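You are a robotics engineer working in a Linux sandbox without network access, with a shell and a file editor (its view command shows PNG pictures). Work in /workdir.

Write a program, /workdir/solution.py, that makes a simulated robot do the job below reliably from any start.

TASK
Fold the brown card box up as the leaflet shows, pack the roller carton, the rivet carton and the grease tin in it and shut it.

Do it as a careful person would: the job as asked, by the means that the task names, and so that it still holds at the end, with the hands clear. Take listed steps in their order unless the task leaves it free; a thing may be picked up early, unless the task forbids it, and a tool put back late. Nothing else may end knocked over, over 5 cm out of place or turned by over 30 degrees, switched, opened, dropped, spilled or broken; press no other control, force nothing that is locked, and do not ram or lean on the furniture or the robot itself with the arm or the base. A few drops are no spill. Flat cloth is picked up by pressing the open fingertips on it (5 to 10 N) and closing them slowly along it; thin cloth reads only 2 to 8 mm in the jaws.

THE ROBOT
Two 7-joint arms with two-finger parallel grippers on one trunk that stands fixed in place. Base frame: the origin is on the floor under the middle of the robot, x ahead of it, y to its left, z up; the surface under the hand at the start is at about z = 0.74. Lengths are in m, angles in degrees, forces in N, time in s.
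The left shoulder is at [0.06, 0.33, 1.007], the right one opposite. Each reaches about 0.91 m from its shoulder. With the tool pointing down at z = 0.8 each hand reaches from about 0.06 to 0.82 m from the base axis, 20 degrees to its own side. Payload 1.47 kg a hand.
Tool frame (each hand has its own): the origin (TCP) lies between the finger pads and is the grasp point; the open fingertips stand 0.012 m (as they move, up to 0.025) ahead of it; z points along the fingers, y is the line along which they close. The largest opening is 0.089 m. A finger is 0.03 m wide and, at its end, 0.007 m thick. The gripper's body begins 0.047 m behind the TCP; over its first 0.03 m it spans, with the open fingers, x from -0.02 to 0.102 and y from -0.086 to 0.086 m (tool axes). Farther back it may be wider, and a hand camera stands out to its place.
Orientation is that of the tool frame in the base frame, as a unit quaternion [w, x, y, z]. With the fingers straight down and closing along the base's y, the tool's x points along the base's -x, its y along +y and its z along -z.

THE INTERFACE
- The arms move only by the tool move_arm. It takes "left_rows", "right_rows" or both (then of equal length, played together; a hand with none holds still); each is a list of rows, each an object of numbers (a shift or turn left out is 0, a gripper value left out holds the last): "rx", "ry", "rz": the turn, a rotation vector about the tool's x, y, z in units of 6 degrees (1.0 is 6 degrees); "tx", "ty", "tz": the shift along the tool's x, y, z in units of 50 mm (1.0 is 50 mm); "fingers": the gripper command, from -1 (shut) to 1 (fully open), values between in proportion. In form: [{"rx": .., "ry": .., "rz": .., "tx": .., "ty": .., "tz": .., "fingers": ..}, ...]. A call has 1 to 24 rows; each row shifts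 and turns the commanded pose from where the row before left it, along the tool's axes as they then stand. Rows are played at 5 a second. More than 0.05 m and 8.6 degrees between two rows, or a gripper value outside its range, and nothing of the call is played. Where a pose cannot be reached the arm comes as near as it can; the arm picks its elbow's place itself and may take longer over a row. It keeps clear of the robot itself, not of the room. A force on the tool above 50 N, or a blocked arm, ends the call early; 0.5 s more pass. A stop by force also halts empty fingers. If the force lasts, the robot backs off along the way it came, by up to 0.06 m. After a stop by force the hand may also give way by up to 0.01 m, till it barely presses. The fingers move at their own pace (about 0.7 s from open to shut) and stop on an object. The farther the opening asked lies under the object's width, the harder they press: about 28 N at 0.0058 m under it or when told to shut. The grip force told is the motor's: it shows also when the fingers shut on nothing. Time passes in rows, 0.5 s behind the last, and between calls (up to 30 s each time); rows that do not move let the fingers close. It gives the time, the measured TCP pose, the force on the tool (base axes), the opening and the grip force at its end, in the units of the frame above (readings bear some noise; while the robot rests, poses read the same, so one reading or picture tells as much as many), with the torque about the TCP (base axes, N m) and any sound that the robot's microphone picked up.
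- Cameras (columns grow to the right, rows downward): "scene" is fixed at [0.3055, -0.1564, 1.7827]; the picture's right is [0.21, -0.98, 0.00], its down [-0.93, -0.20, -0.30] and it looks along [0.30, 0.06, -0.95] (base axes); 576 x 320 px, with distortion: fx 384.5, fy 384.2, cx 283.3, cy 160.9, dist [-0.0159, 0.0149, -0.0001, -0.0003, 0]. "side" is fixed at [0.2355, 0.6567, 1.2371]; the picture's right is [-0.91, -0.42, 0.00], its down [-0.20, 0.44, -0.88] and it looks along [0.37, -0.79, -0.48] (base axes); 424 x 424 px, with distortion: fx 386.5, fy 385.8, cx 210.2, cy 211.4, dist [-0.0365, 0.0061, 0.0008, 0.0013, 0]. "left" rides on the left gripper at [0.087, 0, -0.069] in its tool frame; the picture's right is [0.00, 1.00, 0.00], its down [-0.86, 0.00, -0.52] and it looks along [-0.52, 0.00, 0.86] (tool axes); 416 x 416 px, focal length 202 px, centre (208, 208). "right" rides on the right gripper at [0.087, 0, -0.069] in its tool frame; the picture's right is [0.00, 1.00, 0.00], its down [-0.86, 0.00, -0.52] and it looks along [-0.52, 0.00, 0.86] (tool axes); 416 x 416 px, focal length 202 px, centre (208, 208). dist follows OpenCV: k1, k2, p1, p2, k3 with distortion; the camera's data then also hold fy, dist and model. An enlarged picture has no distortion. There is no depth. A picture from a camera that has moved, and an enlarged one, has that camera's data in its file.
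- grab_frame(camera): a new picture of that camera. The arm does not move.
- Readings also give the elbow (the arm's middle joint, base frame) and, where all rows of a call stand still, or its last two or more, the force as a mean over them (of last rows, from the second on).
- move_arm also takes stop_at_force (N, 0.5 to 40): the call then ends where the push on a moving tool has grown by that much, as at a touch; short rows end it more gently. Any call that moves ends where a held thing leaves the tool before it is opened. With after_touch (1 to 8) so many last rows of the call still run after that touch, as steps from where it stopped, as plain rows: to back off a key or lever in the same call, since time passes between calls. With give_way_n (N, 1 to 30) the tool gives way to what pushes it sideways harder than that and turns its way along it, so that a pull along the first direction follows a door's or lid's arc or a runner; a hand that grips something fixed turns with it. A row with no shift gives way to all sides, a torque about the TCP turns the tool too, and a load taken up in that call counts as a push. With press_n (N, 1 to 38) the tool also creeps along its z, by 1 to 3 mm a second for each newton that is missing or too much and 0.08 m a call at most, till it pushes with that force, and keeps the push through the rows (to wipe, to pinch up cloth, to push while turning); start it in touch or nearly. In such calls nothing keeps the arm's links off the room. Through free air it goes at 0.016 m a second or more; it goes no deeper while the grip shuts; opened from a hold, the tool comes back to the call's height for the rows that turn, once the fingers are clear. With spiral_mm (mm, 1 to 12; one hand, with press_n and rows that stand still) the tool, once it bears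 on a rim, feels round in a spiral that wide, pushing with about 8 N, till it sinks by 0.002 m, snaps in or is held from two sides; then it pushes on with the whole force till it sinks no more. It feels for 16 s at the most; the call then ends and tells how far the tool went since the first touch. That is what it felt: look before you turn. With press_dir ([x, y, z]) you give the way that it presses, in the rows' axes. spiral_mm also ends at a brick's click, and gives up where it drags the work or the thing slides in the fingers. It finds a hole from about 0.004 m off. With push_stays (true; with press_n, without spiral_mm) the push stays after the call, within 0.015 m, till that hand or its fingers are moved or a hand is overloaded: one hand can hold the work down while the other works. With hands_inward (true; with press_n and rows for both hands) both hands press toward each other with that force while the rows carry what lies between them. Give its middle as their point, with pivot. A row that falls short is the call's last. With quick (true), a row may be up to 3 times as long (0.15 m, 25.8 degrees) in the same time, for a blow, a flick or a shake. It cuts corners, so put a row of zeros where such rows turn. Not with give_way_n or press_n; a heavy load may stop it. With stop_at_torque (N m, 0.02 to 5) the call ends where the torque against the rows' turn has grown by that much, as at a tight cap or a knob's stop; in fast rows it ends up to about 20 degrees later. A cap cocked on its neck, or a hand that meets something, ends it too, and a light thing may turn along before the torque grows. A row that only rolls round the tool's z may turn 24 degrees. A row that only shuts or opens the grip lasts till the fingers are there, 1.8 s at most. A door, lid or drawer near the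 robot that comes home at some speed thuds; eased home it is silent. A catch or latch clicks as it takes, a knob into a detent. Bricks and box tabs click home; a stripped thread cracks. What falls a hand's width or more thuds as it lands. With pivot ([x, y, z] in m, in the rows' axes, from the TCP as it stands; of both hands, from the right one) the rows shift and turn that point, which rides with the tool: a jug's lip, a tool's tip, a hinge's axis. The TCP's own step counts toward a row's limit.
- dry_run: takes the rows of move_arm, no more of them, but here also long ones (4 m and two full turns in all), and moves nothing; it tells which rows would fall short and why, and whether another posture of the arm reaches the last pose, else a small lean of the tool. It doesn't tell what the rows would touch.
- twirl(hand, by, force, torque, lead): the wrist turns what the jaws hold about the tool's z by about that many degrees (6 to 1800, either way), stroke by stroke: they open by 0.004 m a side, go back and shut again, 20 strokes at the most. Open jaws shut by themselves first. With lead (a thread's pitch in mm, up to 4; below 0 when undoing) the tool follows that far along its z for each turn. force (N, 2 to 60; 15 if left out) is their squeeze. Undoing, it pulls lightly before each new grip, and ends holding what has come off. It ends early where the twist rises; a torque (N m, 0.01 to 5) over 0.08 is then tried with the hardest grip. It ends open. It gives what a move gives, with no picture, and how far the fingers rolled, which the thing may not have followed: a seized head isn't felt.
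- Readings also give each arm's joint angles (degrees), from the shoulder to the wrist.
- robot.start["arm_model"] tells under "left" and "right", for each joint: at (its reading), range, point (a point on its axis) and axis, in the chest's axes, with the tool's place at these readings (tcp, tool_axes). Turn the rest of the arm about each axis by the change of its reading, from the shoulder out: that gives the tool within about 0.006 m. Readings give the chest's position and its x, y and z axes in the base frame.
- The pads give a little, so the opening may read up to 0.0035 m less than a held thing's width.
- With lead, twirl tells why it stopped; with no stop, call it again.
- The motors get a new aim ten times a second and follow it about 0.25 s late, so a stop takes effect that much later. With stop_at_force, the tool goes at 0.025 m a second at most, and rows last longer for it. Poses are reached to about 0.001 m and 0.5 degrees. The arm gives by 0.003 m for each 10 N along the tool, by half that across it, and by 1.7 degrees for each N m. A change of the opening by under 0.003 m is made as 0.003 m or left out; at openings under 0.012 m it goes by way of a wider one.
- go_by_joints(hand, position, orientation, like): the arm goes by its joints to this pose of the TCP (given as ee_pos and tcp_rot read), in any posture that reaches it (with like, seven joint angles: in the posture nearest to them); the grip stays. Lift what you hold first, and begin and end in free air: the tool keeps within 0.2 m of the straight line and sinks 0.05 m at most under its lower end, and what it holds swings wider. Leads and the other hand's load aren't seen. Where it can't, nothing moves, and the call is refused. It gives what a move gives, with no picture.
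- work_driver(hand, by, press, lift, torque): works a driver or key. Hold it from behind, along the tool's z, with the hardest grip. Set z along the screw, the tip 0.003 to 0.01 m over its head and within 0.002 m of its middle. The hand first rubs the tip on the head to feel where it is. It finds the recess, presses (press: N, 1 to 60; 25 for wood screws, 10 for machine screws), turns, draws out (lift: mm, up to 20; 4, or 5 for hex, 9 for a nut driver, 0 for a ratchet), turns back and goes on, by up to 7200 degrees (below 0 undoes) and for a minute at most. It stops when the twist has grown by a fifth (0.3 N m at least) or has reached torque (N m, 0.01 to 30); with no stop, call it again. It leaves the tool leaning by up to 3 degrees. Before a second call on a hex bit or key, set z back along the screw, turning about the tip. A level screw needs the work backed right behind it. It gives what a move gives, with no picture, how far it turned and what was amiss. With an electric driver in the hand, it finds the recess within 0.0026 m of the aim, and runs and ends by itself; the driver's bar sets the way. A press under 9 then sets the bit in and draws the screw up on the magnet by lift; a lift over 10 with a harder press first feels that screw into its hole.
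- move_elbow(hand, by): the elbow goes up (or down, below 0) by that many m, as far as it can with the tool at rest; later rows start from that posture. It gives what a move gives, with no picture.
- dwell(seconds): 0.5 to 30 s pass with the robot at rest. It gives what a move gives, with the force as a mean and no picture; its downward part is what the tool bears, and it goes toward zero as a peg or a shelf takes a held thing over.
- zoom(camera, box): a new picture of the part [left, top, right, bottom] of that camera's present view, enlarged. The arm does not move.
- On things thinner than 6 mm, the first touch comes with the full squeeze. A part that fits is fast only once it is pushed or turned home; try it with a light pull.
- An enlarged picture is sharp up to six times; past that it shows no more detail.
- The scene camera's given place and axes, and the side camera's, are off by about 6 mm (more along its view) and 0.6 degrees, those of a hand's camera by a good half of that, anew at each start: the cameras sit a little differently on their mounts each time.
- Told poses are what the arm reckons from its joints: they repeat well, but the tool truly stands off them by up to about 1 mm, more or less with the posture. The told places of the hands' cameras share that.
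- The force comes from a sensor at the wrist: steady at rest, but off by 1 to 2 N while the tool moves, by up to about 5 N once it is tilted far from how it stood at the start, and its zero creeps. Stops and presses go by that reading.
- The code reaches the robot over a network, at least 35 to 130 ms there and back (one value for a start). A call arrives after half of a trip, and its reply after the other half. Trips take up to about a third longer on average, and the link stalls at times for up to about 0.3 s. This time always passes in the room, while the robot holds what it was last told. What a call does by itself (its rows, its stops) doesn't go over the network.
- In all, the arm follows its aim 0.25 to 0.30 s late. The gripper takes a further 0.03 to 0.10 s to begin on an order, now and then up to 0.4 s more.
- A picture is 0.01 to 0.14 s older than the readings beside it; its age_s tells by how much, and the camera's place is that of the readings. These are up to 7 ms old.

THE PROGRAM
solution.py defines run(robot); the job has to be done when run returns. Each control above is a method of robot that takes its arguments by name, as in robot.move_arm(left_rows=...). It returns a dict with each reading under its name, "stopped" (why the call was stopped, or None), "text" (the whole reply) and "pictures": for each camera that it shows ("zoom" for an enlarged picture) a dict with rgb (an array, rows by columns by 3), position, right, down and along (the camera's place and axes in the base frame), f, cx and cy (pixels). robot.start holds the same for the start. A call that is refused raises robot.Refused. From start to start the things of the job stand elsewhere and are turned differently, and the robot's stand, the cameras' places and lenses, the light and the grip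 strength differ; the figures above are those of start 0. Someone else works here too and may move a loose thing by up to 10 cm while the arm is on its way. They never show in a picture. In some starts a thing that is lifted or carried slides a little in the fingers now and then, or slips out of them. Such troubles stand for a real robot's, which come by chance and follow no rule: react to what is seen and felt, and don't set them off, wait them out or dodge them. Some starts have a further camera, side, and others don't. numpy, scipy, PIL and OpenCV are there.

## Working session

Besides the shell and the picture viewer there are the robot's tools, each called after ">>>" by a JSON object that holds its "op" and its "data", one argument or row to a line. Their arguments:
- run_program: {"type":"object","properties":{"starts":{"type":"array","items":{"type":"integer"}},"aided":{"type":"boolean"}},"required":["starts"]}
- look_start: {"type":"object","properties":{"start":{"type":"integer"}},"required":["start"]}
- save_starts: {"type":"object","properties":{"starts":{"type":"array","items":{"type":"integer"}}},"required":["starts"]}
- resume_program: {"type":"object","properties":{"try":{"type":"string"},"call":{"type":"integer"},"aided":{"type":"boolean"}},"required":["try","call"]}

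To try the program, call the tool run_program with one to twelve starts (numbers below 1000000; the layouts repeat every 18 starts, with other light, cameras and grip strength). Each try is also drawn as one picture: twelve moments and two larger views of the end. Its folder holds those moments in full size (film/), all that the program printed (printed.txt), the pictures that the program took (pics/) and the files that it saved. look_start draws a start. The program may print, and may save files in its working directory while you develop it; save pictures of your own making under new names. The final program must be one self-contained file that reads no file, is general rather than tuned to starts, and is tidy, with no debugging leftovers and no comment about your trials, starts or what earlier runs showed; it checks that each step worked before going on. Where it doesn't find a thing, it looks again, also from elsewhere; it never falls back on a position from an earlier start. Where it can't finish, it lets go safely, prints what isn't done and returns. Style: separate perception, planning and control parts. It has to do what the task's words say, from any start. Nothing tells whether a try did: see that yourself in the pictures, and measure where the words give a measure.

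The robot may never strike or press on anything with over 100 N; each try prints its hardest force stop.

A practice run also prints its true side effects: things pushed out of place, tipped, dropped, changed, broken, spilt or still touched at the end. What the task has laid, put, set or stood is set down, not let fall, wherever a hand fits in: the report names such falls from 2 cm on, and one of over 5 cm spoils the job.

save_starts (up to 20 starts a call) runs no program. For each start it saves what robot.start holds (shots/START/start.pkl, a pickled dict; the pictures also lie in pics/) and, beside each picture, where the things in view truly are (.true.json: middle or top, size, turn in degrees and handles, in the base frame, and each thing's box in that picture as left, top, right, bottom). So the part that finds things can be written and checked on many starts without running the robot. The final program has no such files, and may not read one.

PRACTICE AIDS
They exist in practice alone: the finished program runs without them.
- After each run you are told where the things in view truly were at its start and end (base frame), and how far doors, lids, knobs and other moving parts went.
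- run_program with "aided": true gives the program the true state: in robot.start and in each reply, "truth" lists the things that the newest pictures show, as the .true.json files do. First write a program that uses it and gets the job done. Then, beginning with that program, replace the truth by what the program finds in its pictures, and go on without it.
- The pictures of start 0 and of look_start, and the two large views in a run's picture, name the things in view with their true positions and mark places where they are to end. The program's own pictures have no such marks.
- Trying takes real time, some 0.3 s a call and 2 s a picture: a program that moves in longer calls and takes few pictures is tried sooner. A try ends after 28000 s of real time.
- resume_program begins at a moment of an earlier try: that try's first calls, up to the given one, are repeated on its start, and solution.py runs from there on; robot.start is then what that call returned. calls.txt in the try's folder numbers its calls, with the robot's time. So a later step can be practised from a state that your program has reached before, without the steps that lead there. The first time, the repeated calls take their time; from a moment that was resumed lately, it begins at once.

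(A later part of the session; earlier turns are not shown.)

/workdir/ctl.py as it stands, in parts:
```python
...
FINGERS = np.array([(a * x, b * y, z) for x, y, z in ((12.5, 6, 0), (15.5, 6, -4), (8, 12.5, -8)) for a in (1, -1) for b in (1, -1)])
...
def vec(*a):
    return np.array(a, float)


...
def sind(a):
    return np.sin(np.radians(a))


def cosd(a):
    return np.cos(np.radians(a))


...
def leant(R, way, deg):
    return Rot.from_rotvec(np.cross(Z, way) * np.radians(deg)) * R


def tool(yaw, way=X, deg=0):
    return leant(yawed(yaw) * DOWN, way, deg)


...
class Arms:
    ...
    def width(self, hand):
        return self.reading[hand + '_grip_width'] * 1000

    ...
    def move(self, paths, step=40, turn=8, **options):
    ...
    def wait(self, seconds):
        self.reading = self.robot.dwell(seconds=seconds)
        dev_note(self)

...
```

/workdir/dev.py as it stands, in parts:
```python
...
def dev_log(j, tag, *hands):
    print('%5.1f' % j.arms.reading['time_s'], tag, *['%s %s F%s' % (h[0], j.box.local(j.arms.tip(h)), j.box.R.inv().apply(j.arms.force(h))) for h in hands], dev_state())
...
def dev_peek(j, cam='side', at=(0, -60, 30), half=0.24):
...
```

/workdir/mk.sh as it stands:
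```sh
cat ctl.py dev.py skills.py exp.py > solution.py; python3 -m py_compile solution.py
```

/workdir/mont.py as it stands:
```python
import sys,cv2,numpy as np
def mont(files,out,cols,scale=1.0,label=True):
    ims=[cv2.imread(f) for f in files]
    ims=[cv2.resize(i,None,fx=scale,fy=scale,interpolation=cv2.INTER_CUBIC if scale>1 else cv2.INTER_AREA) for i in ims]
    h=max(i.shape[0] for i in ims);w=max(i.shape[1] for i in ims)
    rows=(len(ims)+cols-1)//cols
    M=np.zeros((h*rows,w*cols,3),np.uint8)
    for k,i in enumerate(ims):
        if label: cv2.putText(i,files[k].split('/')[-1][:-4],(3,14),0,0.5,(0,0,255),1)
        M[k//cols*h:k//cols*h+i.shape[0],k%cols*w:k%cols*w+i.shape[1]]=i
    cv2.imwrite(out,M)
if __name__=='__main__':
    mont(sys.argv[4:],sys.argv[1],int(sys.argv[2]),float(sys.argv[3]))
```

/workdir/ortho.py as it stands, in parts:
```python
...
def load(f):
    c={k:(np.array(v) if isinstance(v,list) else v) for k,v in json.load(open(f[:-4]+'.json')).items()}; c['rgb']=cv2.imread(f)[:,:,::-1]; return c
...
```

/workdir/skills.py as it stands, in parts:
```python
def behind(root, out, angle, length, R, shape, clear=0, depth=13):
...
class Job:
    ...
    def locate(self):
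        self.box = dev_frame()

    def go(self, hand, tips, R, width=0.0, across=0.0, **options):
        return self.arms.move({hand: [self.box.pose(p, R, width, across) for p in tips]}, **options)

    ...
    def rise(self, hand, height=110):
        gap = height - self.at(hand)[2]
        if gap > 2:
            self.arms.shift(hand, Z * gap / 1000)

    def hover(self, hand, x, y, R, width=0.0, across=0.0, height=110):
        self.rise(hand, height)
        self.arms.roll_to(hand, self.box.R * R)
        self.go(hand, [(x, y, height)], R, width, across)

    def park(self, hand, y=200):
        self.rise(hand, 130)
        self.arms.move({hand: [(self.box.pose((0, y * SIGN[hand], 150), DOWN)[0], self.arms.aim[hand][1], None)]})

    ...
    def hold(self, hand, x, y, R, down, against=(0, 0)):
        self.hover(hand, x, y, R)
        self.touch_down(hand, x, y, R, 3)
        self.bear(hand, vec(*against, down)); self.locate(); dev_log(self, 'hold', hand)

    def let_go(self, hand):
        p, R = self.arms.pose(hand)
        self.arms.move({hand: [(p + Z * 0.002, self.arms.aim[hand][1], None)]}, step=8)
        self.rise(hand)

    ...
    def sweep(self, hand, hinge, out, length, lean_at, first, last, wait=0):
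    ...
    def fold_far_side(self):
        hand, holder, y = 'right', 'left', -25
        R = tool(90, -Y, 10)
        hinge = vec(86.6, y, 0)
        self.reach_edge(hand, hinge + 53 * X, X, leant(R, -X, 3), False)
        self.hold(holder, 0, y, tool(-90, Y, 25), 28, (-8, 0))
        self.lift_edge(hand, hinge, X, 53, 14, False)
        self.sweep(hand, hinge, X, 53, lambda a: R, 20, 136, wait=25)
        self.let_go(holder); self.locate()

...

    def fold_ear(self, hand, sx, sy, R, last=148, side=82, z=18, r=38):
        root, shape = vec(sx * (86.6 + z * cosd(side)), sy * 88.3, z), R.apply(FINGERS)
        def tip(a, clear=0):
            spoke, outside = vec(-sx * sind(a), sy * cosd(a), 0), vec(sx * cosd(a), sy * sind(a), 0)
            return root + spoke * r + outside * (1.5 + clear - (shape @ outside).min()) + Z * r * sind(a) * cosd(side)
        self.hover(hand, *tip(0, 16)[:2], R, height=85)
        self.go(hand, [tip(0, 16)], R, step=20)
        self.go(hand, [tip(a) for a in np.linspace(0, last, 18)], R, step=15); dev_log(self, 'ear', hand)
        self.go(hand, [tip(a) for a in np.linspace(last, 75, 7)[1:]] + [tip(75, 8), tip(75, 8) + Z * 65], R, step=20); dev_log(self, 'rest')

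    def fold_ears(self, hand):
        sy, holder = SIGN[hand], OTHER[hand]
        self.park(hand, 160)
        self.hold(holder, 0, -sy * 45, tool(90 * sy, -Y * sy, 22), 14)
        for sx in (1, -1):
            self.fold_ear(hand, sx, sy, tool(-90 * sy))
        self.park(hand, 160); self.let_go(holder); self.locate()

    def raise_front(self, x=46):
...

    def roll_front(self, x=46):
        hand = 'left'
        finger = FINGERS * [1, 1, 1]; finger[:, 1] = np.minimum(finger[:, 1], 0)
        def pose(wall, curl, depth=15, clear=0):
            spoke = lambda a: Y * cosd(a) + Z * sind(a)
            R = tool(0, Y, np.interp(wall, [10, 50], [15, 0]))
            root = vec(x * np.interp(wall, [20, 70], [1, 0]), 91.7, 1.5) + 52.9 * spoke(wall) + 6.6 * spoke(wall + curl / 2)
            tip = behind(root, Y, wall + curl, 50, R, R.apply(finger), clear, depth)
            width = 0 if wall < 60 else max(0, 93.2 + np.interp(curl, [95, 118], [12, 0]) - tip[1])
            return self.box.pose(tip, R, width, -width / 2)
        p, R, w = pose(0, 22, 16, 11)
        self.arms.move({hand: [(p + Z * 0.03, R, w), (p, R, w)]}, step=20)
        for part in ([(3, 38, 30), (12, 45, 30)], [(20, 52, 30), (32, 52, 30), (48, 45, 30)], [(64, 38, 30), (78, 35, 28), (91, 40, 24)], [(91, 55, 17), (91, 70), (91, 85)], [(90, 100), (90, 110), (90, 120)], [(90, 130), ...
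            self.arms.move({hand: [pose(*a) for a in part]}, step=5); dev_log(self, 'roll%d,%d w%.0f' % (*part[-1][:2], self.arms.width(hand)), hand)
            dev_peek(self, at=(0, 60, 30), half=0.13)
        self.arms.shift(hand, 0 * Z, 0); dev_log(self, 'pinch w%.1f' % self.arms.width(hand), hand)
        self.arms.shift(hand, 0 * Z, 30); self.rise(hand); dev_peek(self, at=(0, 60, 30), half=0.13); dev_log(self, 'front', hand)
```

>>> {"op": "resume_program", "data": {
  "try": "018_start0",
  "call": 56,
  "aided": true
}}

```text
start 0: the program ran to its end; ended at 431 s after 36 calls; force stops 0; side effects: none; picture: runs/023_start0/film.png
truly, at the start (base frame, m): brown card box middle [0.591, -0.059, 0.741], turned -176.0 degrees; roller carton middle [0.48, 0.193, 0.75], turned 129.0 degrees; brown card box inside top [0.591, -0.061, 0.743], turned -176.0 degrees; rivet carton middle [0.772, 0.164, 0.748], turned 171.0 degrees; grease tin middle [0.692, -0.465, 0.748], turned -8.0 degrees; brown card box right back ear middle [0.487, -0.185, 0.741], turned to 0.0 degrees (shut 90.0, open 0.0); brown card box right front ear middle [0.469, 0.05, 0.741], turned to -0.0 degrees (shut 90.0, open 0.0); brown card box inner wall middle [0.577, 0.118, 0.741], turned to -0.0 degrees (shut 90.0, open 0.0); brown card box right side middle [0.478, -0.068, 0.741], turned to 0.0 degrees (shut 90.0, open 0.0); brown card box wall top middle [0.58, 0.089, 0.741], turned to -0.0 degrees (shut 90.0, open 0.0); brown card box front wall middle [0.582, 0.059, 0.741], turned to -0.0 degrees (shut 90.0, open 0.0); brown card box right lid wing middle [0.506, -0.301, 0.741], turned to 0.0 degrees (shut 90.0, open 0.0); brown card box back wall middle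 [0.599, -0.177, 0.741], turned to -0.0 degrees (shut 90.0, open 0.0); brown card box lid middle [0.608, -0.29, 0.741], turned to 0.0 degrees (shut 90.0, open 0.0); brown card box left front ear middle [0.695, 0.066, 0.741], turned to -0.0 degrees (shut 90.0, open 0.0); brown card box left back ear middle [0.712, -0.168, 0.741], turned to 0.0 degrees (shut 90.0, open 0.0)
truly, at the end (base frame, m): brown card box middle [0.518, -0.059, 0.741], turned -179.0 degrees; roller carton middle [0.48, 0.193, 0.75], turned 129.0 degrees; brown card box inside top [0.518, -0.06, 0.743], turned -179.0 degrees; rivet carton middle [0.772, 0.164, 0.748], turned 171.0 degrees; grease tin middle [0.692, -0.465, 0.748], turned -8.0 degrees; brown card box right side middle [0.431, -0.061, 0.768], turned to 88.8 degrees (shut 90.0, open 0.0); brown card box right back ear middle [0.425, -0.177, 0.768], turned to -18.2 degrees (shut 90.0, open 0.0); brown card box left side middle [0.61, -0.056, 0.768], turned to 77.4 degrees (shut 90.0, open 0.0); brown card box back wall middle [0.521, -0.177, 0.741], turned to 0.0 degrees (shut 90.0, open 0.0); brown card box right front ear middle [0.419, 0.055, 0.768], turned to -18.2 degrees (shut 90.0, open 0.0); brown card box left back ear middle [0.613, -0.174, 0.767], turned to 0.1 degrees (shut 90.0, open 0.0); brown card box front wall middle [0.515, 0.06, 0.742], turned to 0.0 degrees (shut 90.0, open 0.0); brown card box left front ear middle [0.607, 0.061, 0.767], turned to -0.0 degrees (shut 90.0, open 0.0); brown card box wall top middle [0.514, 0.09, 0.742], turned to -0.0 degrees (shut 90.0, open 0.0); brown card box inner wall middle [0.513, 0.119, 0.742], turned to -0.0 degrees (shut 90.0, open 0.0); brown card box right lid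 wing middle [0.421, -0.296, 0.742], turned to 0.1 degrees (shut 90.0, open 0.0)
truly, parts that move: brown card box right back ear turns from 90 (shut) to 0 (open) degrees: 0 at the start, -36.4 to 0 on the way, -18.2 at the end; brown card box right front ear turns from 90 (shut) to 0 (open) degrees: -0 at the start, -36.5 to -0 on the way, -18.2 at the end; brown card box inner wall turns from 90 (shut) to 0 (open) degrees: -0 at the start, -0 to -0 on the way, -0 at the end; brown card box right side turns from 90 (shut) to 0 (open) degrees: 0 at the start, 0 to 148.7 on the way, 88.8 at the end; brown card box wall top turns from 90 (shut) to 0 (open) degrees: -0 at the start, -0 to -0 on the way, -0 at the end; brown card box front wall turns from 90 (shut) to 0 (open) degrees: -0 at the start, -0 to -0 on the way, 0 at the end; brown card box right lid wing turns from 90 (shut) to 0 (open) degrees: 0 at the start, 0 to 0.1 on the way, 0.1 at the end; brown card box back wall turns from 90 (shut) to 0 (open) degrees: -0 at the start, -0 to 0.1 on the way, 0 at the end
167.2 hold l [ -0.1 -24.7   8.7] F[-0.2  1.8 22.9] box 517 -59 1 y1 t0 near80 far78
--- 136
172.1 swept r [-65.5 -24.7  31.3] F[-3.4  1.9  1.3] box 517 -59 1 y1 t0 near134 far78
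205.4 rest box 517 -59 1 y1 t0 near80 far78
--- 136
210.1 swept r [-65.3 -25.1  31.2] F[-2.3 -0.1  1.5] box 517 -59 1 y1 t0 near134 far78
243.5 rest box 517 -59 1 y1 t0 near80 far78
--- 136
248.2 swept r [-65.7 -25.1  30.5] F[-3.   0.7  0.6] box 517 -59 1 y1 t0 near134 far78
281.7 rest box 518 -59 1 y1 t0 near80 far78
--- 142
286.8 swept r [-63.6 -24.8  28.5] F[-6.4 -0.6  4.7] box 518 -59 1 y1 t0 near138 far78 nfe-5 nbe-5
320.3 rest box 518 -59 1 y1 t0 near83 far78
--- 148
325.6 swept r [-62.  -24.8  26.3] F[-8.5 -1.3  9. ] box 518 -59 1 y1 t0 near141 far78 nfe-12 nbe-12
359.1 rest box 519 -59 1 y1 t0 near86 far78 nfe-9 nbe-9
--- 153
364.6 swept r [-59.8 -24.6  24.6] F[-9.8 -2.4 11.6] box 519 -59 1 y1 t0 near146 far78 nfe-24 nbe-24
398.0 rest box 519 -59 1 y1 t0 near89 far77 nfe-18 nbe-18
428.6 later box 519 -59 1 y1 t0 near89 far77 nfe-18 nbe-18
431.1 sides box 518 -59 1 y1 t0 near89 far77 nfe-18 nbe-18
```

```bash
cd /workdir
python3 - <<'E'
import re
s=open('skills.py').read()
s=s.replace("last=148, side=82, z=18, r=38):","last=152, side=89, z=18, r=38, first=-22, wait=6):")
s=s.replace("""        self.hover(hand, *tip(0, 16)[:2], R, height=85)
        self.go(hand, [tip(0, 16)], R, step=20)
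        self.go(hand, [tip(a) for a in np.linspace(0, last, 18)], R, step=15); dev_log(self, 'ear', hand)
""","""        self.hover(hand, *tip(first, 12)[:2], R, height=85)
        self.go(hand, [tip(first, 12)], R, step=20)
        self.go(hand, [tip(a) for a in np.linspace(first, last, 18)], R, step=15); dev_log(self, 'ear', hand)
        self.arms.wait(wait)
""")
s=s.replace("20, 136, wait=25","20, 155, wait=15")
open('skills.py','w').write(s)
E
cat > exp.py <<'E'
def run(robot):
    j=Job(robot)
    hand, holder, y = 'right', 'left', -25
    R = tool(90, -Y, 10)
    j.hover(hand, -125, y, leant(R, -X, 15))
    j.hold(holder, 0, y, tool(-90, Y, 25), 24, (3, 0))
    j.sweep(hand, vec(-86.6, y, 0), -X, 53, lambda a: leant(R, -X, 15), 68, 155, wait=15)
    j.let_go(holder); j.park(holder, 130)
    j.hover(hand, 125, y, R)
    j.hold(holder, 0, y, tool(-90, Y, 25), 24, (-3, 0))
    j.sweep(hand, vec(86.6, y, 0), X, 53, lambda a: R, 68, 155, wait=15)
    j.let_go(holder); j.locate(); dev_log(j, 'sides')
    j.fold_ears('left'); j.fold_ears('right'); dev_peek(j); j.raise_front()
E
sh mk.sh
```

```text
(no output)
```

>>> {"op": "resume_program", "data": {
  "try": "018_start0",
  "call": 56,
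  "aided": true
}}

```text
start 0: the program ran to its end; ended at 360 s after 87 calls; force stops 0; side effects: kitbox is still touched; picture: runs/024_start0/film.png
truly, at the start (base frame, m): brown card box middle [0.591, -0.059, 0.741], turned -176.0 degrees; roller carton middle [0.48, 0.193, 0.75], turned 129.0 degrees; brown card box inside top [0.591, -0.061, 0.743], turned -176.0 degrees; rivet carton middle [0.772, 0.164, 0.748], turned 171.0 degrees; grease tin middle [0.692, -0.465, 0.748], turned -8.0 degrees; brown card box right back ear middle [0.487, -0.185, 0.741], turned to 0.0 degrees (shut 90.0, open 0.0); brown card box right front ear middle [0.469, 0.05, 0.741], turned to -0.0 degrees (shut 90.0, open 0.0); brown card box inner wall middle [0.577, 0.118, 0.741], turned to -0.0 degrees (shut 90.0, open 0.0); brown card box right side middle [0.478, -0.068, 0.741], turned to 0.0 degrees (shut 90.0, open 0.0); brown card box wall top middle [0.58, 0.089, 0.741], turned to -0.0 degrees (shut 90.0, open 0.0); brown card box front wall middle [0.582, 0.059, 0.741], turned to -0.0 degrees (shut 90.0, open 0.0); brown card box right lid wing middle [0.506, -0.301, 0.741], turned to 0.0 degrees (shut 90.0, open 0.0); brown card box back wall middle [0.599, -0.177, 0.741], turned to -0.0 degrees (shut 90.0, open 0.0); brown card box lid middle [0.608, -0.29, 0.741], turned to 0.0 degrees (shut 90.0, open 0.0); brown card box left front ear middle [0.695, 0.066, 0.741], turned to -0.0 degrees (shut 90.0, open 0.0); brown card box left back ear middle [0.712, -0.168, 0.741], turned to 0.0 degrees (shut 90.0, open 0.0)
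truly, at the end (base frame, m): brown card box middle [0.521, -0.061, 0.741], turned 179.0 degrees; roller carton middle [0.48, 0.193, 0.75], turned 129.0 degrees; brown card box inside top [0.521, -0.062, 0.743], turned 179.0 degrees; rivet carton middle [0.772, 0.164, 0.748], turned 171.0 degrees; grease tin middle [0.692, -0.465, 0.748], turned -8.0 degrees; brown card box left back ear middle [0.582, -0.152, 0.773], turned to 85.8 degrees (shut 90.0, open 0.0); brown card box left side middle [0.612, -0.062, 0.768], turned to 80.1 degrees (shut 90.0, open 0.0); brown card box inner wall middle [0.523, 0.115, 0.752], turned to 20.5 degrees (shut 90.0, open 0.0); brown card box back wall middle [0.519, -0.179, 0.741], turned to 0.2 degrees (shut 90.0, open 0.0); brown card box right back ear middle [0.459, -0.149, 0.771], turned to 87.8 degrees (shut 90.0, open 0.0); brown card box wall top middle [0.523, 0.088, 0.742], turned to 2.0 degrees (shut 90.0, open 0.0); brown card box front wall middle [0.522, 0.058, 0.742], turned to -0.0 degrees (shut 90.0, open 0.0); brown card box left front ear middle [0.584, 0.029, 0.773], turned to 85.3 degrees (shut 90.0, open 0.0); brown card box right side middle [0.431, -0.059, 0.768], turned to 83.3 degrees (shut 90.0, open 0.0); brown card box right front ear middle [0.461, 0.027, 0.771], turned to 92.2 degrees (shut 90.0, open 0.0); brown card box lid middle [0.517, -0.292, 0.742], turned to -0.2 degrees (shut 90.0, open 0.0)
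truly, parts that move: brown card box right back ear turns from 90 (shut) to 0 (open) degrees: 0 at the start, -35.5 to 149.7 on the way, 87.8 at the end; brown card box right front ear turns from 90 (shut) to 0 (open) degrees: -0 at the start, -35.6 to 157 on the way, 92.2 at the end; brown card box inner wall turns from 90 (shut) to 0 (open) degrees: -0 at the start, -0 to 49.1 on the way, 20.5 at the end; brown card box right side turns from 90 (shut) to 0 (open) degrees: 0 at the start, 0 to 148.5 on the way, 83.3 at the end; brown card box wall top turns from 90 (shut) to 0 (open) degrees: -0 at the start, -0 to 15.3 on the way, 2 at the end; brown card box front wall turns from 90 (shut) to 0 (open) degrees: -0 at the start, -0.1 to 0.1 on the way, -0 at the end; brown card box right lid wing turns from 90 (shut) to 0 (open) degrees: 0 at the start, 0 to 0.1 on the way, 0.1 at the end; brown card box back wall turns from 90 (shut) to 0 (open) degrees: -0 at the start, -0 to 0.2 on the way, 0.2 at the end
167.4 hold l [ -0.2 -24.6   8.7] F[ 0.4  0.9 24.8] box 517 -59 1 y1 t0 near80 far78
172.9 swept r [-60.5 -25.   25.2] F[-12.7  -2.6  15.2] box 517 -59 1 y1 t0 near144 far78 nfe-18 nbe-18
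191.2 rest box 518 -59 1 y1 t0 near89 far78 nfe-18 nbe-18
206.8 hold l [  0.4 -25.4   9. ] F[-4.5  0.2 25. ] box 517 -59 1 y1 t0 near89 far78 nfe-18 nbe-18
212.3 swept r [ 62.2 -26.1  29.3] F[ 5.9 -0.6 10.6] box 517 -59 1 y1 t0 near89 far138 nfe-18 ffe-6 nbe-18 fbe-6
230.7 rest box 517 -59 1 y1 t0 near89 far84 nfe-18 nbe-18
233.2 sides box 517 -58 1 y1 t0 near89 far84 nfe-18 nbe-18
242.4 hold r [ -0.2 -45.1   7.8] F[-0.9  1.9 15.3] box 517 -58 1 y1 t0 near89 far84 nfe-18 nbe-18
249.7 ear l [54.4 62.2 18.1] F[-0.1  0.7  0.4] box 517 -58 1 y1 t0 near89 far80 nfe-18 ffe146 nbe-18
259.2 rest box 517 -58 1 y1 t0 near89 far80 nfe-18 ffe85 nbe-18
266.6 ear l [-55.2  62.6  17.8] F[ 0.9  0.6 -0.1] box 522 -61 1 y-1 t0 near81 far80 nfe157 ffe85 nbe-18
276.1 rest box 522 -61 1 y-1 t0 near80 far80 nfe92 ffe85 nbe-18
288.4 hold l [ 0.3 45.   8.2] F[-0.3 -0.  14.1] box 521 -61 1 y-1 t0 near80 far80 nfe92 ffe85 nbe-18
295.6 ear r [ 54.1 -62.6  17.1] F[-0.7  0.2 -0.2] box 521 -61 1 y-1 t0 near80 far80 nfe92 ffe85 nbe-18 fbe147
305.1 rest box 521 -61 1 y-1 t0 near80 far80 nfe92 ffe85 fbe86
312.4 ear r [-55.1 -62.1  18. ] F[ 1.1 -0.2 -0.3] box 521 -61 1 y-1 t0 near84 far80 nfe92 ffe85 nbe150 fbe86
322.0 rest box 521 -61 1 y-1 t0 near83 far80 nfe92 ffe85 nbe88 fbe86
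341.9 hold r [ 35.6 -35.8   8.1] F[-0.7 -5.1 28. ] box 521 -60 1 y-1 t0 near83 far80 nfe92 ffe85 nbe88 fbe86
345.4  pre l [ 44.3 211.3   0.2] F[-3.4 13.1  9.1] r [ 35.8 -35.7   8.1] F[-1.  -5.4 29.7] box 521 -60 1 y-1 t0 near83 far80 nfe92 ffe85 nbe88 fbe86
349.5  lift20 l [ 44.3 209.4  14.6] F[ 0.7 14.2  2.3] r [ 35.7 -34.9   8.1] F[-1.5 -6.  30.2] box 521 -61 1 y-1 t0 near83 far80 nfe92 ffe85 nbe88 fbe86 wt7 iw8
353.5  lift40 l [ 44.3 199.1  35.2] F[-0.6 12.4  6. ] r [ 35.7 -35.    8.1] F[-1.3 -5.8 30. ] box 521 -61 1 y-1 t0 near83 far80 nfe92 ffe85 nbe88 fbe86 wt15 iw24
357.2  lift58 l [ 44.4 182.   49.3] F[-1.2  8.1  9. ] r [ 35.7 -35.    8.1] F[-1.1 -5.8 29.8] box 521 -61 1 y-1 t0 near83 far80 nfe92 ffe85 nbe88 fbe86 wt14 iw49
359.6 lifted box 521 -61 1 y-1 t0 near83 far80 nfe92 ffe85 nbe88 fbe86 wt2 iw20
359.6 raised l [ 43.7 216.3  48.7] F[0.3 0.3 0.1] box 521 -61 1 y-1 t0 near83 far80 nfe92 ffe85 nbe88 fbe86 wt2 iw20
```

```bash
cd /workdir; python3 mont.py v/m.png 3 1.0 runs/022_start0/pics/156_zoom.png runs/022_start0/pics/158_zoom.png runs/022_start0/pics/160_zoom.png runs/022_start0/pics/162_zoom.png runs/022_start0/pics/164_zoom.png runs/022_start0/pics/169_zoom.png; tail -12 runs/024_start0/calls.txt | cut -c1-150
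```

```text
132 337.0 s move_arm
133 338.4 s move_arm
134 340.2 s move_arm
135 341.9 s move_arm
136 342.7 s move_arm
137 344.0 s move_arm
138 345.4 s move_arm
139 349.5 s move_arm
140 353.5 s move_arm
141 357.2 s move_arm
142 359.6 s move_arm
143 359.7 s zoom
```

View /workdir/v/m.png

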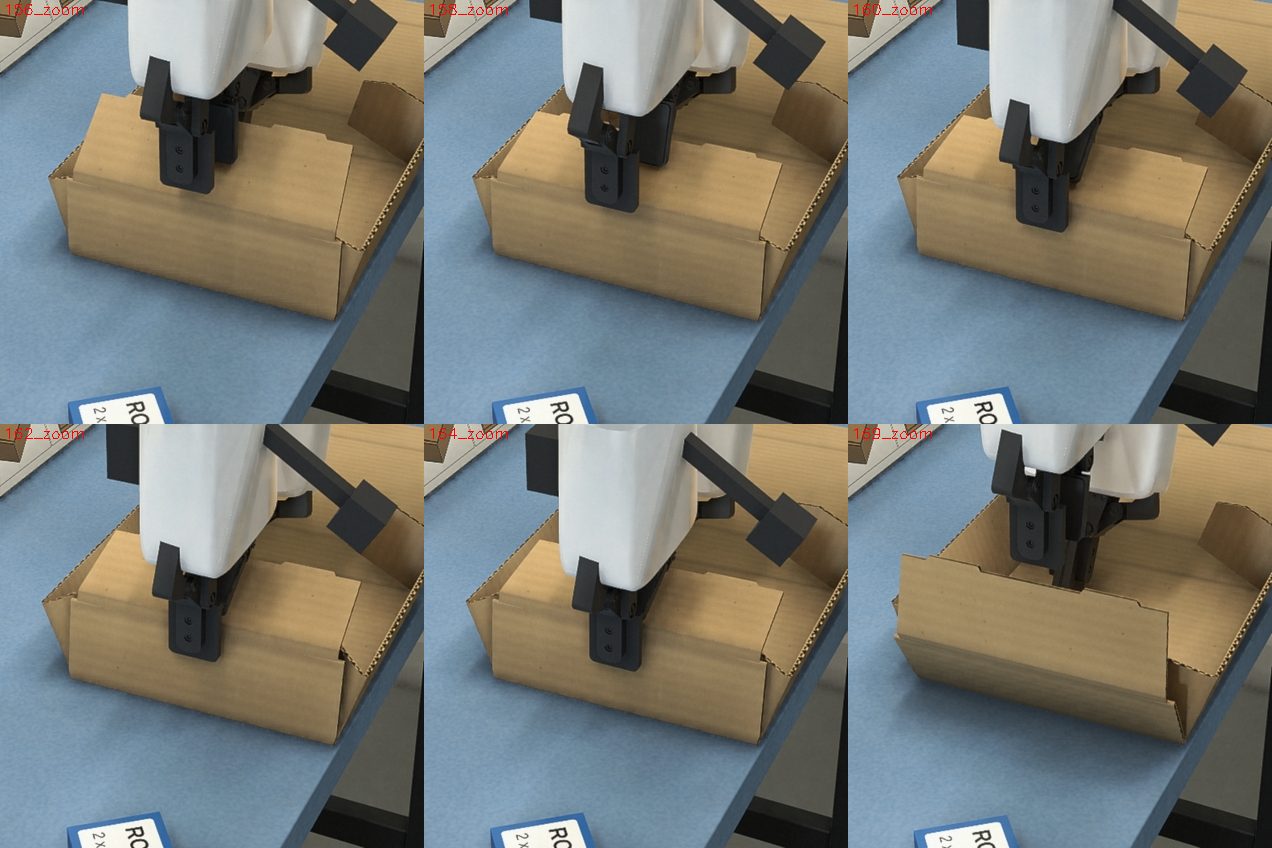

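```bash
cd /workdir
python3 - <<'E'
s=open('skills.py').read()
i=s.index("    def roll_front")
s=s[:i]+'''    def roll_front(self, x=46):
        hand = 'left'
        def pose(wall, curl, depth=13, clear=0):
            spoke = lambda a: Y * cosd(a) + Z * sind(a)
            R = tool(0, Y, np.interp(wall, [10, 50], [15, 0]))
            root = vec(x * np.interp(wall, [20, 70], [1, 0]), 91.7, 1.5) + 52.9 * spoke(wall) + 6.6 * spoke(wall + curl / 3)
            return self.box.pose(behind(root, Y, wall + curl, 50, R, R.apply(FINGERS), clear, depth), R)
        p, R, w = pose(0, 22, 16, 11)
        self.arms.move({hand: [(p + Z * 0.03, R, w), (p, R, w)]}, step=20)
        for part in ([(3, 38, 30), (12, 45, 30), (20, 52, 30), (32, 52, 30), (48, 45, 30)], [(64, 38, 30), (78, 35, 28), (90, 40, 24)], [(90, 55, 15), (90, 70)], [(90, 85), (90, 100)], [(90, 110), (90, 120)], [(90, 130), (90, 140)], [(90, 150), (90, 160)]):
            self.arms.move({hand: [pose(*a) for a in part]}, step=5); dev_log(self, 'roll%d,%d' % part[-1][:2], hand)
            if part[-1][1] > 60: dev_peek(self, at=(0, 60, 30), half=0.13)
        self.arms.wait(8)
        self.arms.move({hand: [pose(90, a) for a in (140, 120, 100, 80, 60)]}, step=10)
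        self.rise(hand, 130); dev_peek(self, at=(0, 60, 30), half=0.13); dev_log(self, 'front', hand)
'''
open('skills.py','w').write(s)
E
cat > exp.py <<'E'
def run(robot):
    j=Job(robot)
    j.roll_front()
E
sh mk.sh
```

```text
(no output)
```

>>> {"op": "resume_program", "data": {
  "try": "024_start0",
  "call": 142,
  "aided": true
}}

```text
start 0: the program ran to its end; ended at 394 s after 20 calls; force stops 1, the hardest at 51 N; side effects: kitbox is still touched; picture: runs/025_start0/film.png
truly, at the start (base frame, m): brown card box middle [0.591, -0.059, 0.741], turned -176.0 degrees; roller carton middle [0.48, 0.193, 0.75], turned 129.0 degrees; brown card box inside top [0.591, -0.061, 0.743], turned -176.0 degrees; rivet carton middle [0.772, 0.164, 0.748], turned 171.0 degrees; grease tin middle [0.692, -0.465, 0.748], turned -8.0 degrees; brown card box right back ear middle [0.487, -0.185, 0.741], turned to 0.0 degrees (shut 90.0, open 0.0); brown card box right front ear middle [0.469, 0.05, 0.741], turned to -0.0 degrees (shut 90.0, open 0.0); brown card box inner wall middle [0.577, 0.118, 0.741], turned to -0.0 degrees (shut 90.0, open 0.0); brown card box right side middle [0.478, -0.068, 0.741], turned to 0.0 degrees (shut 90.0, open 0.0); brown card box wall top middle [0.58, 0.089, 0.741], turned to -0.0 degrees (shut 90.0, open 0.0); brown card box front wall middle [0.582, 0.059, 0.741], turned to -0.0 degrees (shut 90.0, open 0.0); brown card box right lid wing middle [0.506, -0.301, 0.741], turned to 0.0 degrees (shut 90.0, open 0.0); brown card box back wall middle [0.599, -0.177, 0.741], turned to -0.0 degrees (shut 90.0, open 0.0); brown card box lid middle [0.608, -0.29, 0.741], turned to 0.0 degrees (shut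 90.0, open 0.0); brown card box left front ear middle [0.695, 0.066, 0.741], turned to -0.0 degrees (shut 90.0, open 0.0); brown card box left back ear middle [0.712, -0.168, 0.741], turned to 0.0 degrees (shut 90.0, open 0.0)
truly, at the end (base frame, m): brown card box middle [0.521, -0.06, 0.741], turned 179.0 degrees; roller carton middle [0.48, 0.193, 0.75], turned 129.0 degrees; brown card box inside top [0.521, -0.062, 0.743], turned 179.0 degrees; rivet carton middle [0.772, 0.164, 0.748], turned 171.0 degrees; grease tin middle [0.692, -0.465, 0.748], turned -8.0 degrees; brown card box left back ear middle [0.581, -0.151, 0.771], turned to 85.8 degrees (shut 90.0, open 0.0); brown card box left side middle [0.611, -0.061, 0.768], turned to 82.8 degrees (shut 90.0, open 0.0); brown card box back wall middle [0.52, -0.178, 0.742], turned to 0.2 degrees (shut 90.0, open 0.0); brown card box inner wall middle [0.523, 0.056, 0.813], turned to 49.6 degrees (shut 90.0, open 0.0); brown card box right back ear middle [0.46, -0.149, 0.771], turned to 87.8 degrees (shut 90.0, open 0.0); brown card box wall top middle [0.523, 0.066, 0.786], turned to 12.1 degrees (shut 90.0, open 0.0); brown card box right side middle [0.432, -0.059, 0.768], turned to 84.6 degrees (shut 90.0, open 0.0); brown card box left front ear middle [0.583, 0.03, 0.771], turned to 85.4 degrees (shut 90.0, open 0.0); brown card box front wall middle [0.523, 0.048, 0.763], turned to 52.0 degrees (shut 90.0, open 0.0); brown card box right front ear middle [0.463, 0.028, 0.771], turned to 92.3 degrees (shut 90.0, open 0.0); brown card box lid middle [0.519, -0.291, 0.742], turned to -0.3 degrees (shut 90.0, open 0.0)
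truly, parts that move: brown card box right back ear turns from 90 (shut) to 0 (open) degrees: 0 at the start, -35.5 to 149.7 on the way, 87.8 at the end; brown card box right front ear turns from 90 (shut) to 0 (open) degrees: -0 at the start, -35.6 to 157 on the way, 92.3 at the end; brown card box inner wall turns from 90 (shut) to 0 (open) degrees: -0 at the start, -0 to 82.6 on the way, 49.6 at the end; brown card box right side turns from 90 (shut) to 0 (open) degrees: 0 at the start, 0 to 148.5 on the way, 84.6 at the end; brown card box wall top turns from 90 (shut) to 0 (open) degrees: -0 at the start, -0 to 30.2 on the way, 12.1 at the end; brown card box front wall turns from 90 (shut) to 0 (open) degrees: -0 at the start, -0.1 to 92.5 on the way, 52 at the end; brown card box right lid wing turns from 90 (shut) to 0 (open) degrees: 0 at the start, 0 to 0.1 on the way, 0.1 at the end; brown card box back wall turns from 90 (shut) to 0 (open) degrees: -0 at the start, -0 to 0.3 on the way, 0.2 at the end
368.8 roll48,45 l [ 21.1 144.7  60.5] F[1.9 3.2 1.5] box 521 -60 1 y-1 t0 near83 far80 nfe92 ffe85 nbe88 fbe86 fw44 wt14 iw42
372.4 roll90,40 l [-0.9 81.  82.3] F[-0.1  1.7  1.3] box 521 -60 1 y-1 t0 near83 far80 nfe92 ffe91 nbe88 fbe86 fw91 wt8 iw31
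374.2 roll90,70 l [ 0.4 62.6 75.8] F[-0.1  3.5  2.7] box 521 -60 1 y-1 t0 near83 far80 nfe109 ffe103 nbe88 fbe86 fw92 wt17 iw46
376.4 roll90,100 l [ 1.4 46.4 59.9] F[-0.2  3.1  7. ] box 521 -60 1 y-1 t0 near83 far80 nfe113 ffe104 nbe88 fbe86 fw92 wt30 iw60
378.0 roll90,120 l [ 1.5 47.  56.2] F[-4.   4.6 20.7] box 521 -60 1 y-1 t0 near83 far81 nfe111 ffe102 nbe88 fbe86 fw92 wt24 iw72
379.5 roll90,140 l [ 1.6 48.2 52.8] F[-5.8 -0.  29.8] box 521 -60 1 y-1 t0 near83 far82 nfe108 ffe101 nbe88 fbe86 fw92 wt21 iw80
   >> 381.1 stopped in row 5 (left hand): the force on the tool passed its limit at 51 N (the readings are from after the stop); the commanded pose is now the measured one
381.1 roll90,160 l [ 3.1 47.1 49.9] F[-0.   0.6  2.7] box 521 -60 1 y-1 t0 near85 far82 nfe98 ffe95 nbe88 fbe86 fw91 wt25 iw83
393.7 front l [  0.4  64.1 130.6] F[0.4 0.9 0.4] box 521 -60 1 y-1 t0 near85 far83 nfe92 ffe85 nbe88 fbe86 fw52 wt12 iw50
```

```bash
cd /workdir
ls runs/018_start0/pics runs/024_start0/pics runs/025_start0/pics runs/021_start0/pics
```

```text
runs/018_start0/pics:
000_left.json
000_left.png
000_right.json
000_right.png
000_scene.json
000_scene.png
000_side.json
000_side.png
001_side.json
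001_side.png
002_zoom.json
002_zoom.png
018_zoom.json
018_zoom.png
074_zoom.json
074_zoom.png

runs/021_start0/pics:
125_zoom.json
125_zoom.png
126_side.json
126_side.png
127_zoom.json
127_zoom.png
146_zoom.json
146_zoom.png
150_zoom.json
150_zoom.png
153_zoom.json
153_zoom.png
155_zoom.json
155_zoom.png
157_zoom.json
157_zoom.png
159_zoom.json
159_zoom.png
161_zoom.json
161_zoom.png
165_zoom.json
165_zoom.png

runs/024_start0/pics:
076_zoom.json
076_zoom.png
077_side.json
077_side.png
078_zoom.json
078_zoom.png
157_zoom.json
157_zoom.png
176_zoom.json
176_zoom.png

runs/025_start0/pics:
177_side.json
177_side.png
178_zoom.json
178_zoom.png
184_zoom.json
184_zoom.png
186_zoom.json
186_zoom.png
188_zoom.json
188_zoom.png
191_zoom.json
191_zoom.png
193_zoom.json
193_zoom.png
197_zoom.json
197_zoom.png
```

```bash
cd /workdir; cat > exp.py <<'E'
def run(robot):
    j=Job(robot)
    j.hover('left', -20, 190, tool(-115), height=60)
    j.arms.wait(1)
    print(j.arms.pose('left')[0], j.arms.pose('left')[1].as_quat())
    dev_peek(j, at=(-20, 190, 150), half=0.13)
    j.hover('left', -20, 190, tool(-115), 50, height=60)
    j.arms.wait(1)
    print(j.arms.pose('left')[0], j.arms.pose('left')[1].as_quat(), j.arms.width('left'))
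    dev_peek(j, at=(-20, 190, 150), half=0.13)
    j.hover('left', -20, 190, tool(-25), 0, height=60)
    j.arms.wait(1)
    print(j.arms.pose('left')[0], j.arms.pose('left')[1].as_quat())
    dev_peek(j, at=(-20, 190, 150), half=0.15)
    R = tool(-90, Y, 10)
    for sx in (1, -1):
        j.hover('left', sx * 125, 30, R)
        j.go('left', [(sx * 125, 30, 35), (sx * 99, 30, 35)], R, step=8); dev_log(j, 'push', 'left')
        j.arms.wait(2)
        j.go('left', [(sx * 125, 30, 35)], R, step=8); dev_log(j, 'back', 'left')
    j.rise('left')
E
sed -i 's/print(j.arms.pose(.left.)\[0\], j.arms.pose(.left.)\[1\].as_quat()/print(list(j.arms.pose("left")[0]), list(j.arms.pose("left")[1].as_quat())/' exp.py; sh mk.sh
```

```text
(no output)
```

>>> {"op": "resume_program", "data": {
  "try": "024_start0",
  "call": 142,
  "aided": true
}}

```text
start 0: the program ran to its end; ended at 397 s after 26 calls; force stops 0; side effects: kitbox is still touched; picture: runs/026_start0/film.png
truly, at the start (base frame, m): brown card box middle [0.591, -0.059, 0.741], turned -176.0 degrees; roller carton middle [0.48, 0.193, 0.75], turned 129.0 degrees; brown card box inside top [0.591, -0.061, 0.743], turned -176.0 degrees; rivet carton middle [0.772, 0.164, 0.748], turned 171.0 degrees; grease tin middle [0.692, -0.465, 0.748], turned -8.0 degrees; brown card box right back ear middle [0.487, -0.185, 0.741], turned to 0.0 degrees (shut 90.0, open 0.0); brown card box right front ear middle [0.469, 0.05, 0.741], turned to -0.0 degrees (shut 90.0, open 0.0); brown card box inner wall middle [0.577, 0.118, 0.741], turned to -0.0 degrees (shut 90.0, open 0.0); brown card box right side middle [0.478, -0.068, 0.741], turned to 0.0 degrees (shut 90.0, open 0.0);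 brown card box wall top middle [0.58, 0.089, 0.741], turned to -0.0 degrees (shut 90.0, open 0.0); brown card box front wall middle [0.582, 0.059, 0.741], turned to -0.0 degrees (shut 90.0, open 0.0); brown card box right lid wing middle [0.506, -0.301, 0.741], turned to 0.0 degrees (shut 90.0, open 0.0); brown card box back wall middle [0.599, -0.177, 0.741], turned to -0.0 degrees (shut 90.0, open 0.0); brown card box lid middle [0.608, -0.29, 0.741], turned to 0.0 degrees (shut 90.0, open 0.0); brown card box left front ear middle [0.695, 0.066, 0.741], turned to -0.0 degrees (shut 90.0, open 0.0); brown card box left back ear middle [0.712, -0.168, 0.741], turned to 0.0 degrees (shut 90.0, open 0.0)
truly, at the end (base frame, m): brown card box middle [0.521, -0.059, 0.741], turned 179.0 degrees; roller carton middle [0.48, 0.193, 0.75], turned 129.0 degrees; brown card box inside top [0.521, -0.061, 0.743], turned 179.0 degrees; rivet carton middle [0.772, 0.164, 0.748], turned 171.0 degrees; grease tin middle [0.692, -0.465, 0.748], turned -8.0 degrees; brown card box left back ear middle [0.58, -0.15, 0.771], turned to 85.8 degrees (shut 90.0, open 0.0); brown card box left side middle [0.61, -0.06, 0.768], turned to 84.1 degrees (shut 90.0, open 0.0); brown card box back wall middle [0.519, -0.178, 0.742], turned to 0.3 degrees (shut 90.0, open 0.0); brown card box right back ear middle [0.462, -0.148, 0.768], turned to 87.8 degrees (shut 90.0, open 0.0); brown card box right side middle [0.434, -0.058, 0.768], turned to 89.3 degrees (shut 90.0, open 0.0); brown card box right front ear middle [0.465, 0.029, 0.768], turned to 92.2 degrees (shut 90.0, open 0.0); brown card box left front ear middle [0.582, 0.031, 0.771], turned to 85.3 degrees (shut 90.0, open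 0.0); brown card box front wall middle [0.522, 0.059, 0.742], turned to -0.0 degrees (shut 90.0, open 0.0); brown card box lid middle [0.518, -0.291, 0.742], turned to -0.4 degrees (shut 90.0, open 0.0); brown card box wall top middle [0.523, 0.089, 0.742], turned to 2.0 degrees (shut 90.0, open 0.0); brown card box left lid wing middle [0.621, -0.295, 0.742], turned to 0.1 degrees (shut 90.0, open 0.0)
truly, parts that move: brown card box right back ear turns from 90 (shut) to 0 (open) degrees: 0 at the start, 0 to 87.8 on the way, 87.8 at the end; brown card box right front ear turns from 90 (shut) to 0 (open) degrees: -0 at the start, -0 to 92.2 on the way, 92.2 at the end; brown card box inner wall turns from 90 (shut) to 0 (open) degrees: -0 at the start, -0 to 20.5 on the way, 20.5 at the end; brown card box right side turns from 90 (shut) to 0 (open) degrees: 0 at the start, 0 to 91.9 on the way, 89.3 at the end; brown card box wall top turns from 90 (shut) to 0 (open) degrees: -0 at the start, -0 to 2 on the way, 2 at the end; brown card box front wall turns from 90 (shut) to 0 (open) degrees: -0 at the start, -0 to -0 on the way, -0 at the end; brown card box right lid wing turns from 90 (shut) to 0 (open) degrees: 0 at the start, 0 to 0 on the way, 0 at the end; brown card box back wall turns from 90 (shut) to 0 (open) degrees: -0 at the start, -0 to 0.3 on the way, 0.3 at the end
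[np.float64(0.5046), np.float64(0.1293), np.float64(0.8246)] [np.float64(0.8479940640623272), np.float64(0.5299962900389545), np.float64(-0.0009999930000734992), np.float64(-0.0029999790002204975)]
[np.float64(0.5045), np.float64(0.1295), np.float64(0.8232)] [np.float64(0.8479847364121156), np.float64(0.5299904602575722), np.float64(-0.003999928001943941), np.float64(-0.003999928001943941)] 50.0
[np.float64(0.5039), np.float64(0.1297), np.float64(0.8251)] [np.float64(0.22296031659515483), np.float64(0.9748264963241074), np.float64(-0.000999822047511905), np.float64(-0.000999822047511905)]
381.3 push l [99.6 30.7 35. ] F[ 3.3 -0.3 -0.9] box 521 -60 1 y-1 t0 near83 far92 nfe92 ffe85 nbe88 fbe86 wt2 iw20
385.3 back l [124.6  30.4  35.3] F[0.3 0.  0.3] box 521 -60 1 y-1 t0 near83 far84 nfe92 ffe85 nbe88 fbe86 wt2 iw20
391.9 push l [-99.6  30.7  35.5] F[-1.   1.   0.1] box 521 -59 1 y-1 t0 near92 far84 nfe92 ffe85 nbe88 fbe86 wt2 iw20
395.9 back l [-125.2   29.9   36.5] F[-0.4  0.4 -0.2] box 521 -59 1 y-1 t0 near89 far84 nfe92 ffe85 nbe88 fbe86 wt2 iw20
```

```bash
cd /workdir; ls runs/026_start0/pics; cat > v/prof.py <<'E'
import numpy as np, cv2, json, glob, sys
sys.path.insert(0,'.')
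from scipy.spatial.transform import Rotation as Rot
fs=sorted(glob.glob('runs/026_start0/pics/*zoom.png'))[1:4]
P=[([0.5046,0.1293,0.8246],[.848,.53,-.001,-.003],1),([0.5045,0.1295,0.8232],[.848,.53,-.004,-.004],1),([0.5039,0.1297,0.8251],[.223,.9748,-.001,-.001],0)]
out=[]
for f,(p,q,ax) in zip(fs,P):
    c=json.load(open(f[:-4]+'.json')); im=cv2.imread(f); R=Rot.from_quat(q)
    if 'camera' in c and isinstance(c['camera'],dict): c=c['camera']
    s=2.2; a,z=np.meshgrid(np.arange(-110,110,1/s),np.arange(-230,40,1/s))
    L=np.zeros(a.shape+(3,)); L[...,ax]=a; L[...,2]=z
    W=np.array(p)+R.apply(L.reshape(-1,3))/1000-np.array(c['position'])
    d=W@c['along']; u=c['cx']+c['f']*(W@c['right'])/d; v=c['cy']+c['f']*(W@c['down'])/d
    o=cv2.remap(im,u.reshape(a.shape).astype('f4'),v.reshape(a.shape).astype('f4'),cv2.INTER_LINEAR)
    o=(255*(o/255.)**0.6).astype('u1')
    for k in range(-100,101,20): cv2.line(o,(int((k+110)*s),0),(int((k+110)*s),o.shape[0]),(0,0,255) if k==0 else (0,200,0),1)
    for k in range(-220,41,20): cv2.line(o,(0,int((k+230)*s)),(o.shape[1],int((k+230)*s)),(0,0,255) if k==0 else (0,200,0),1)
    out.append(o)
cv2.imwrite('v/m.png',np.hstack(out))
E
python3 v/prof.py
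```

```text
177_side.json
177_side.png
178_zoom.json
178_zoom.png
183_zoom.json
183_zoom.png
186_zoom.json
186_zoom.png
190_zoom.json
190_zoom.png
```

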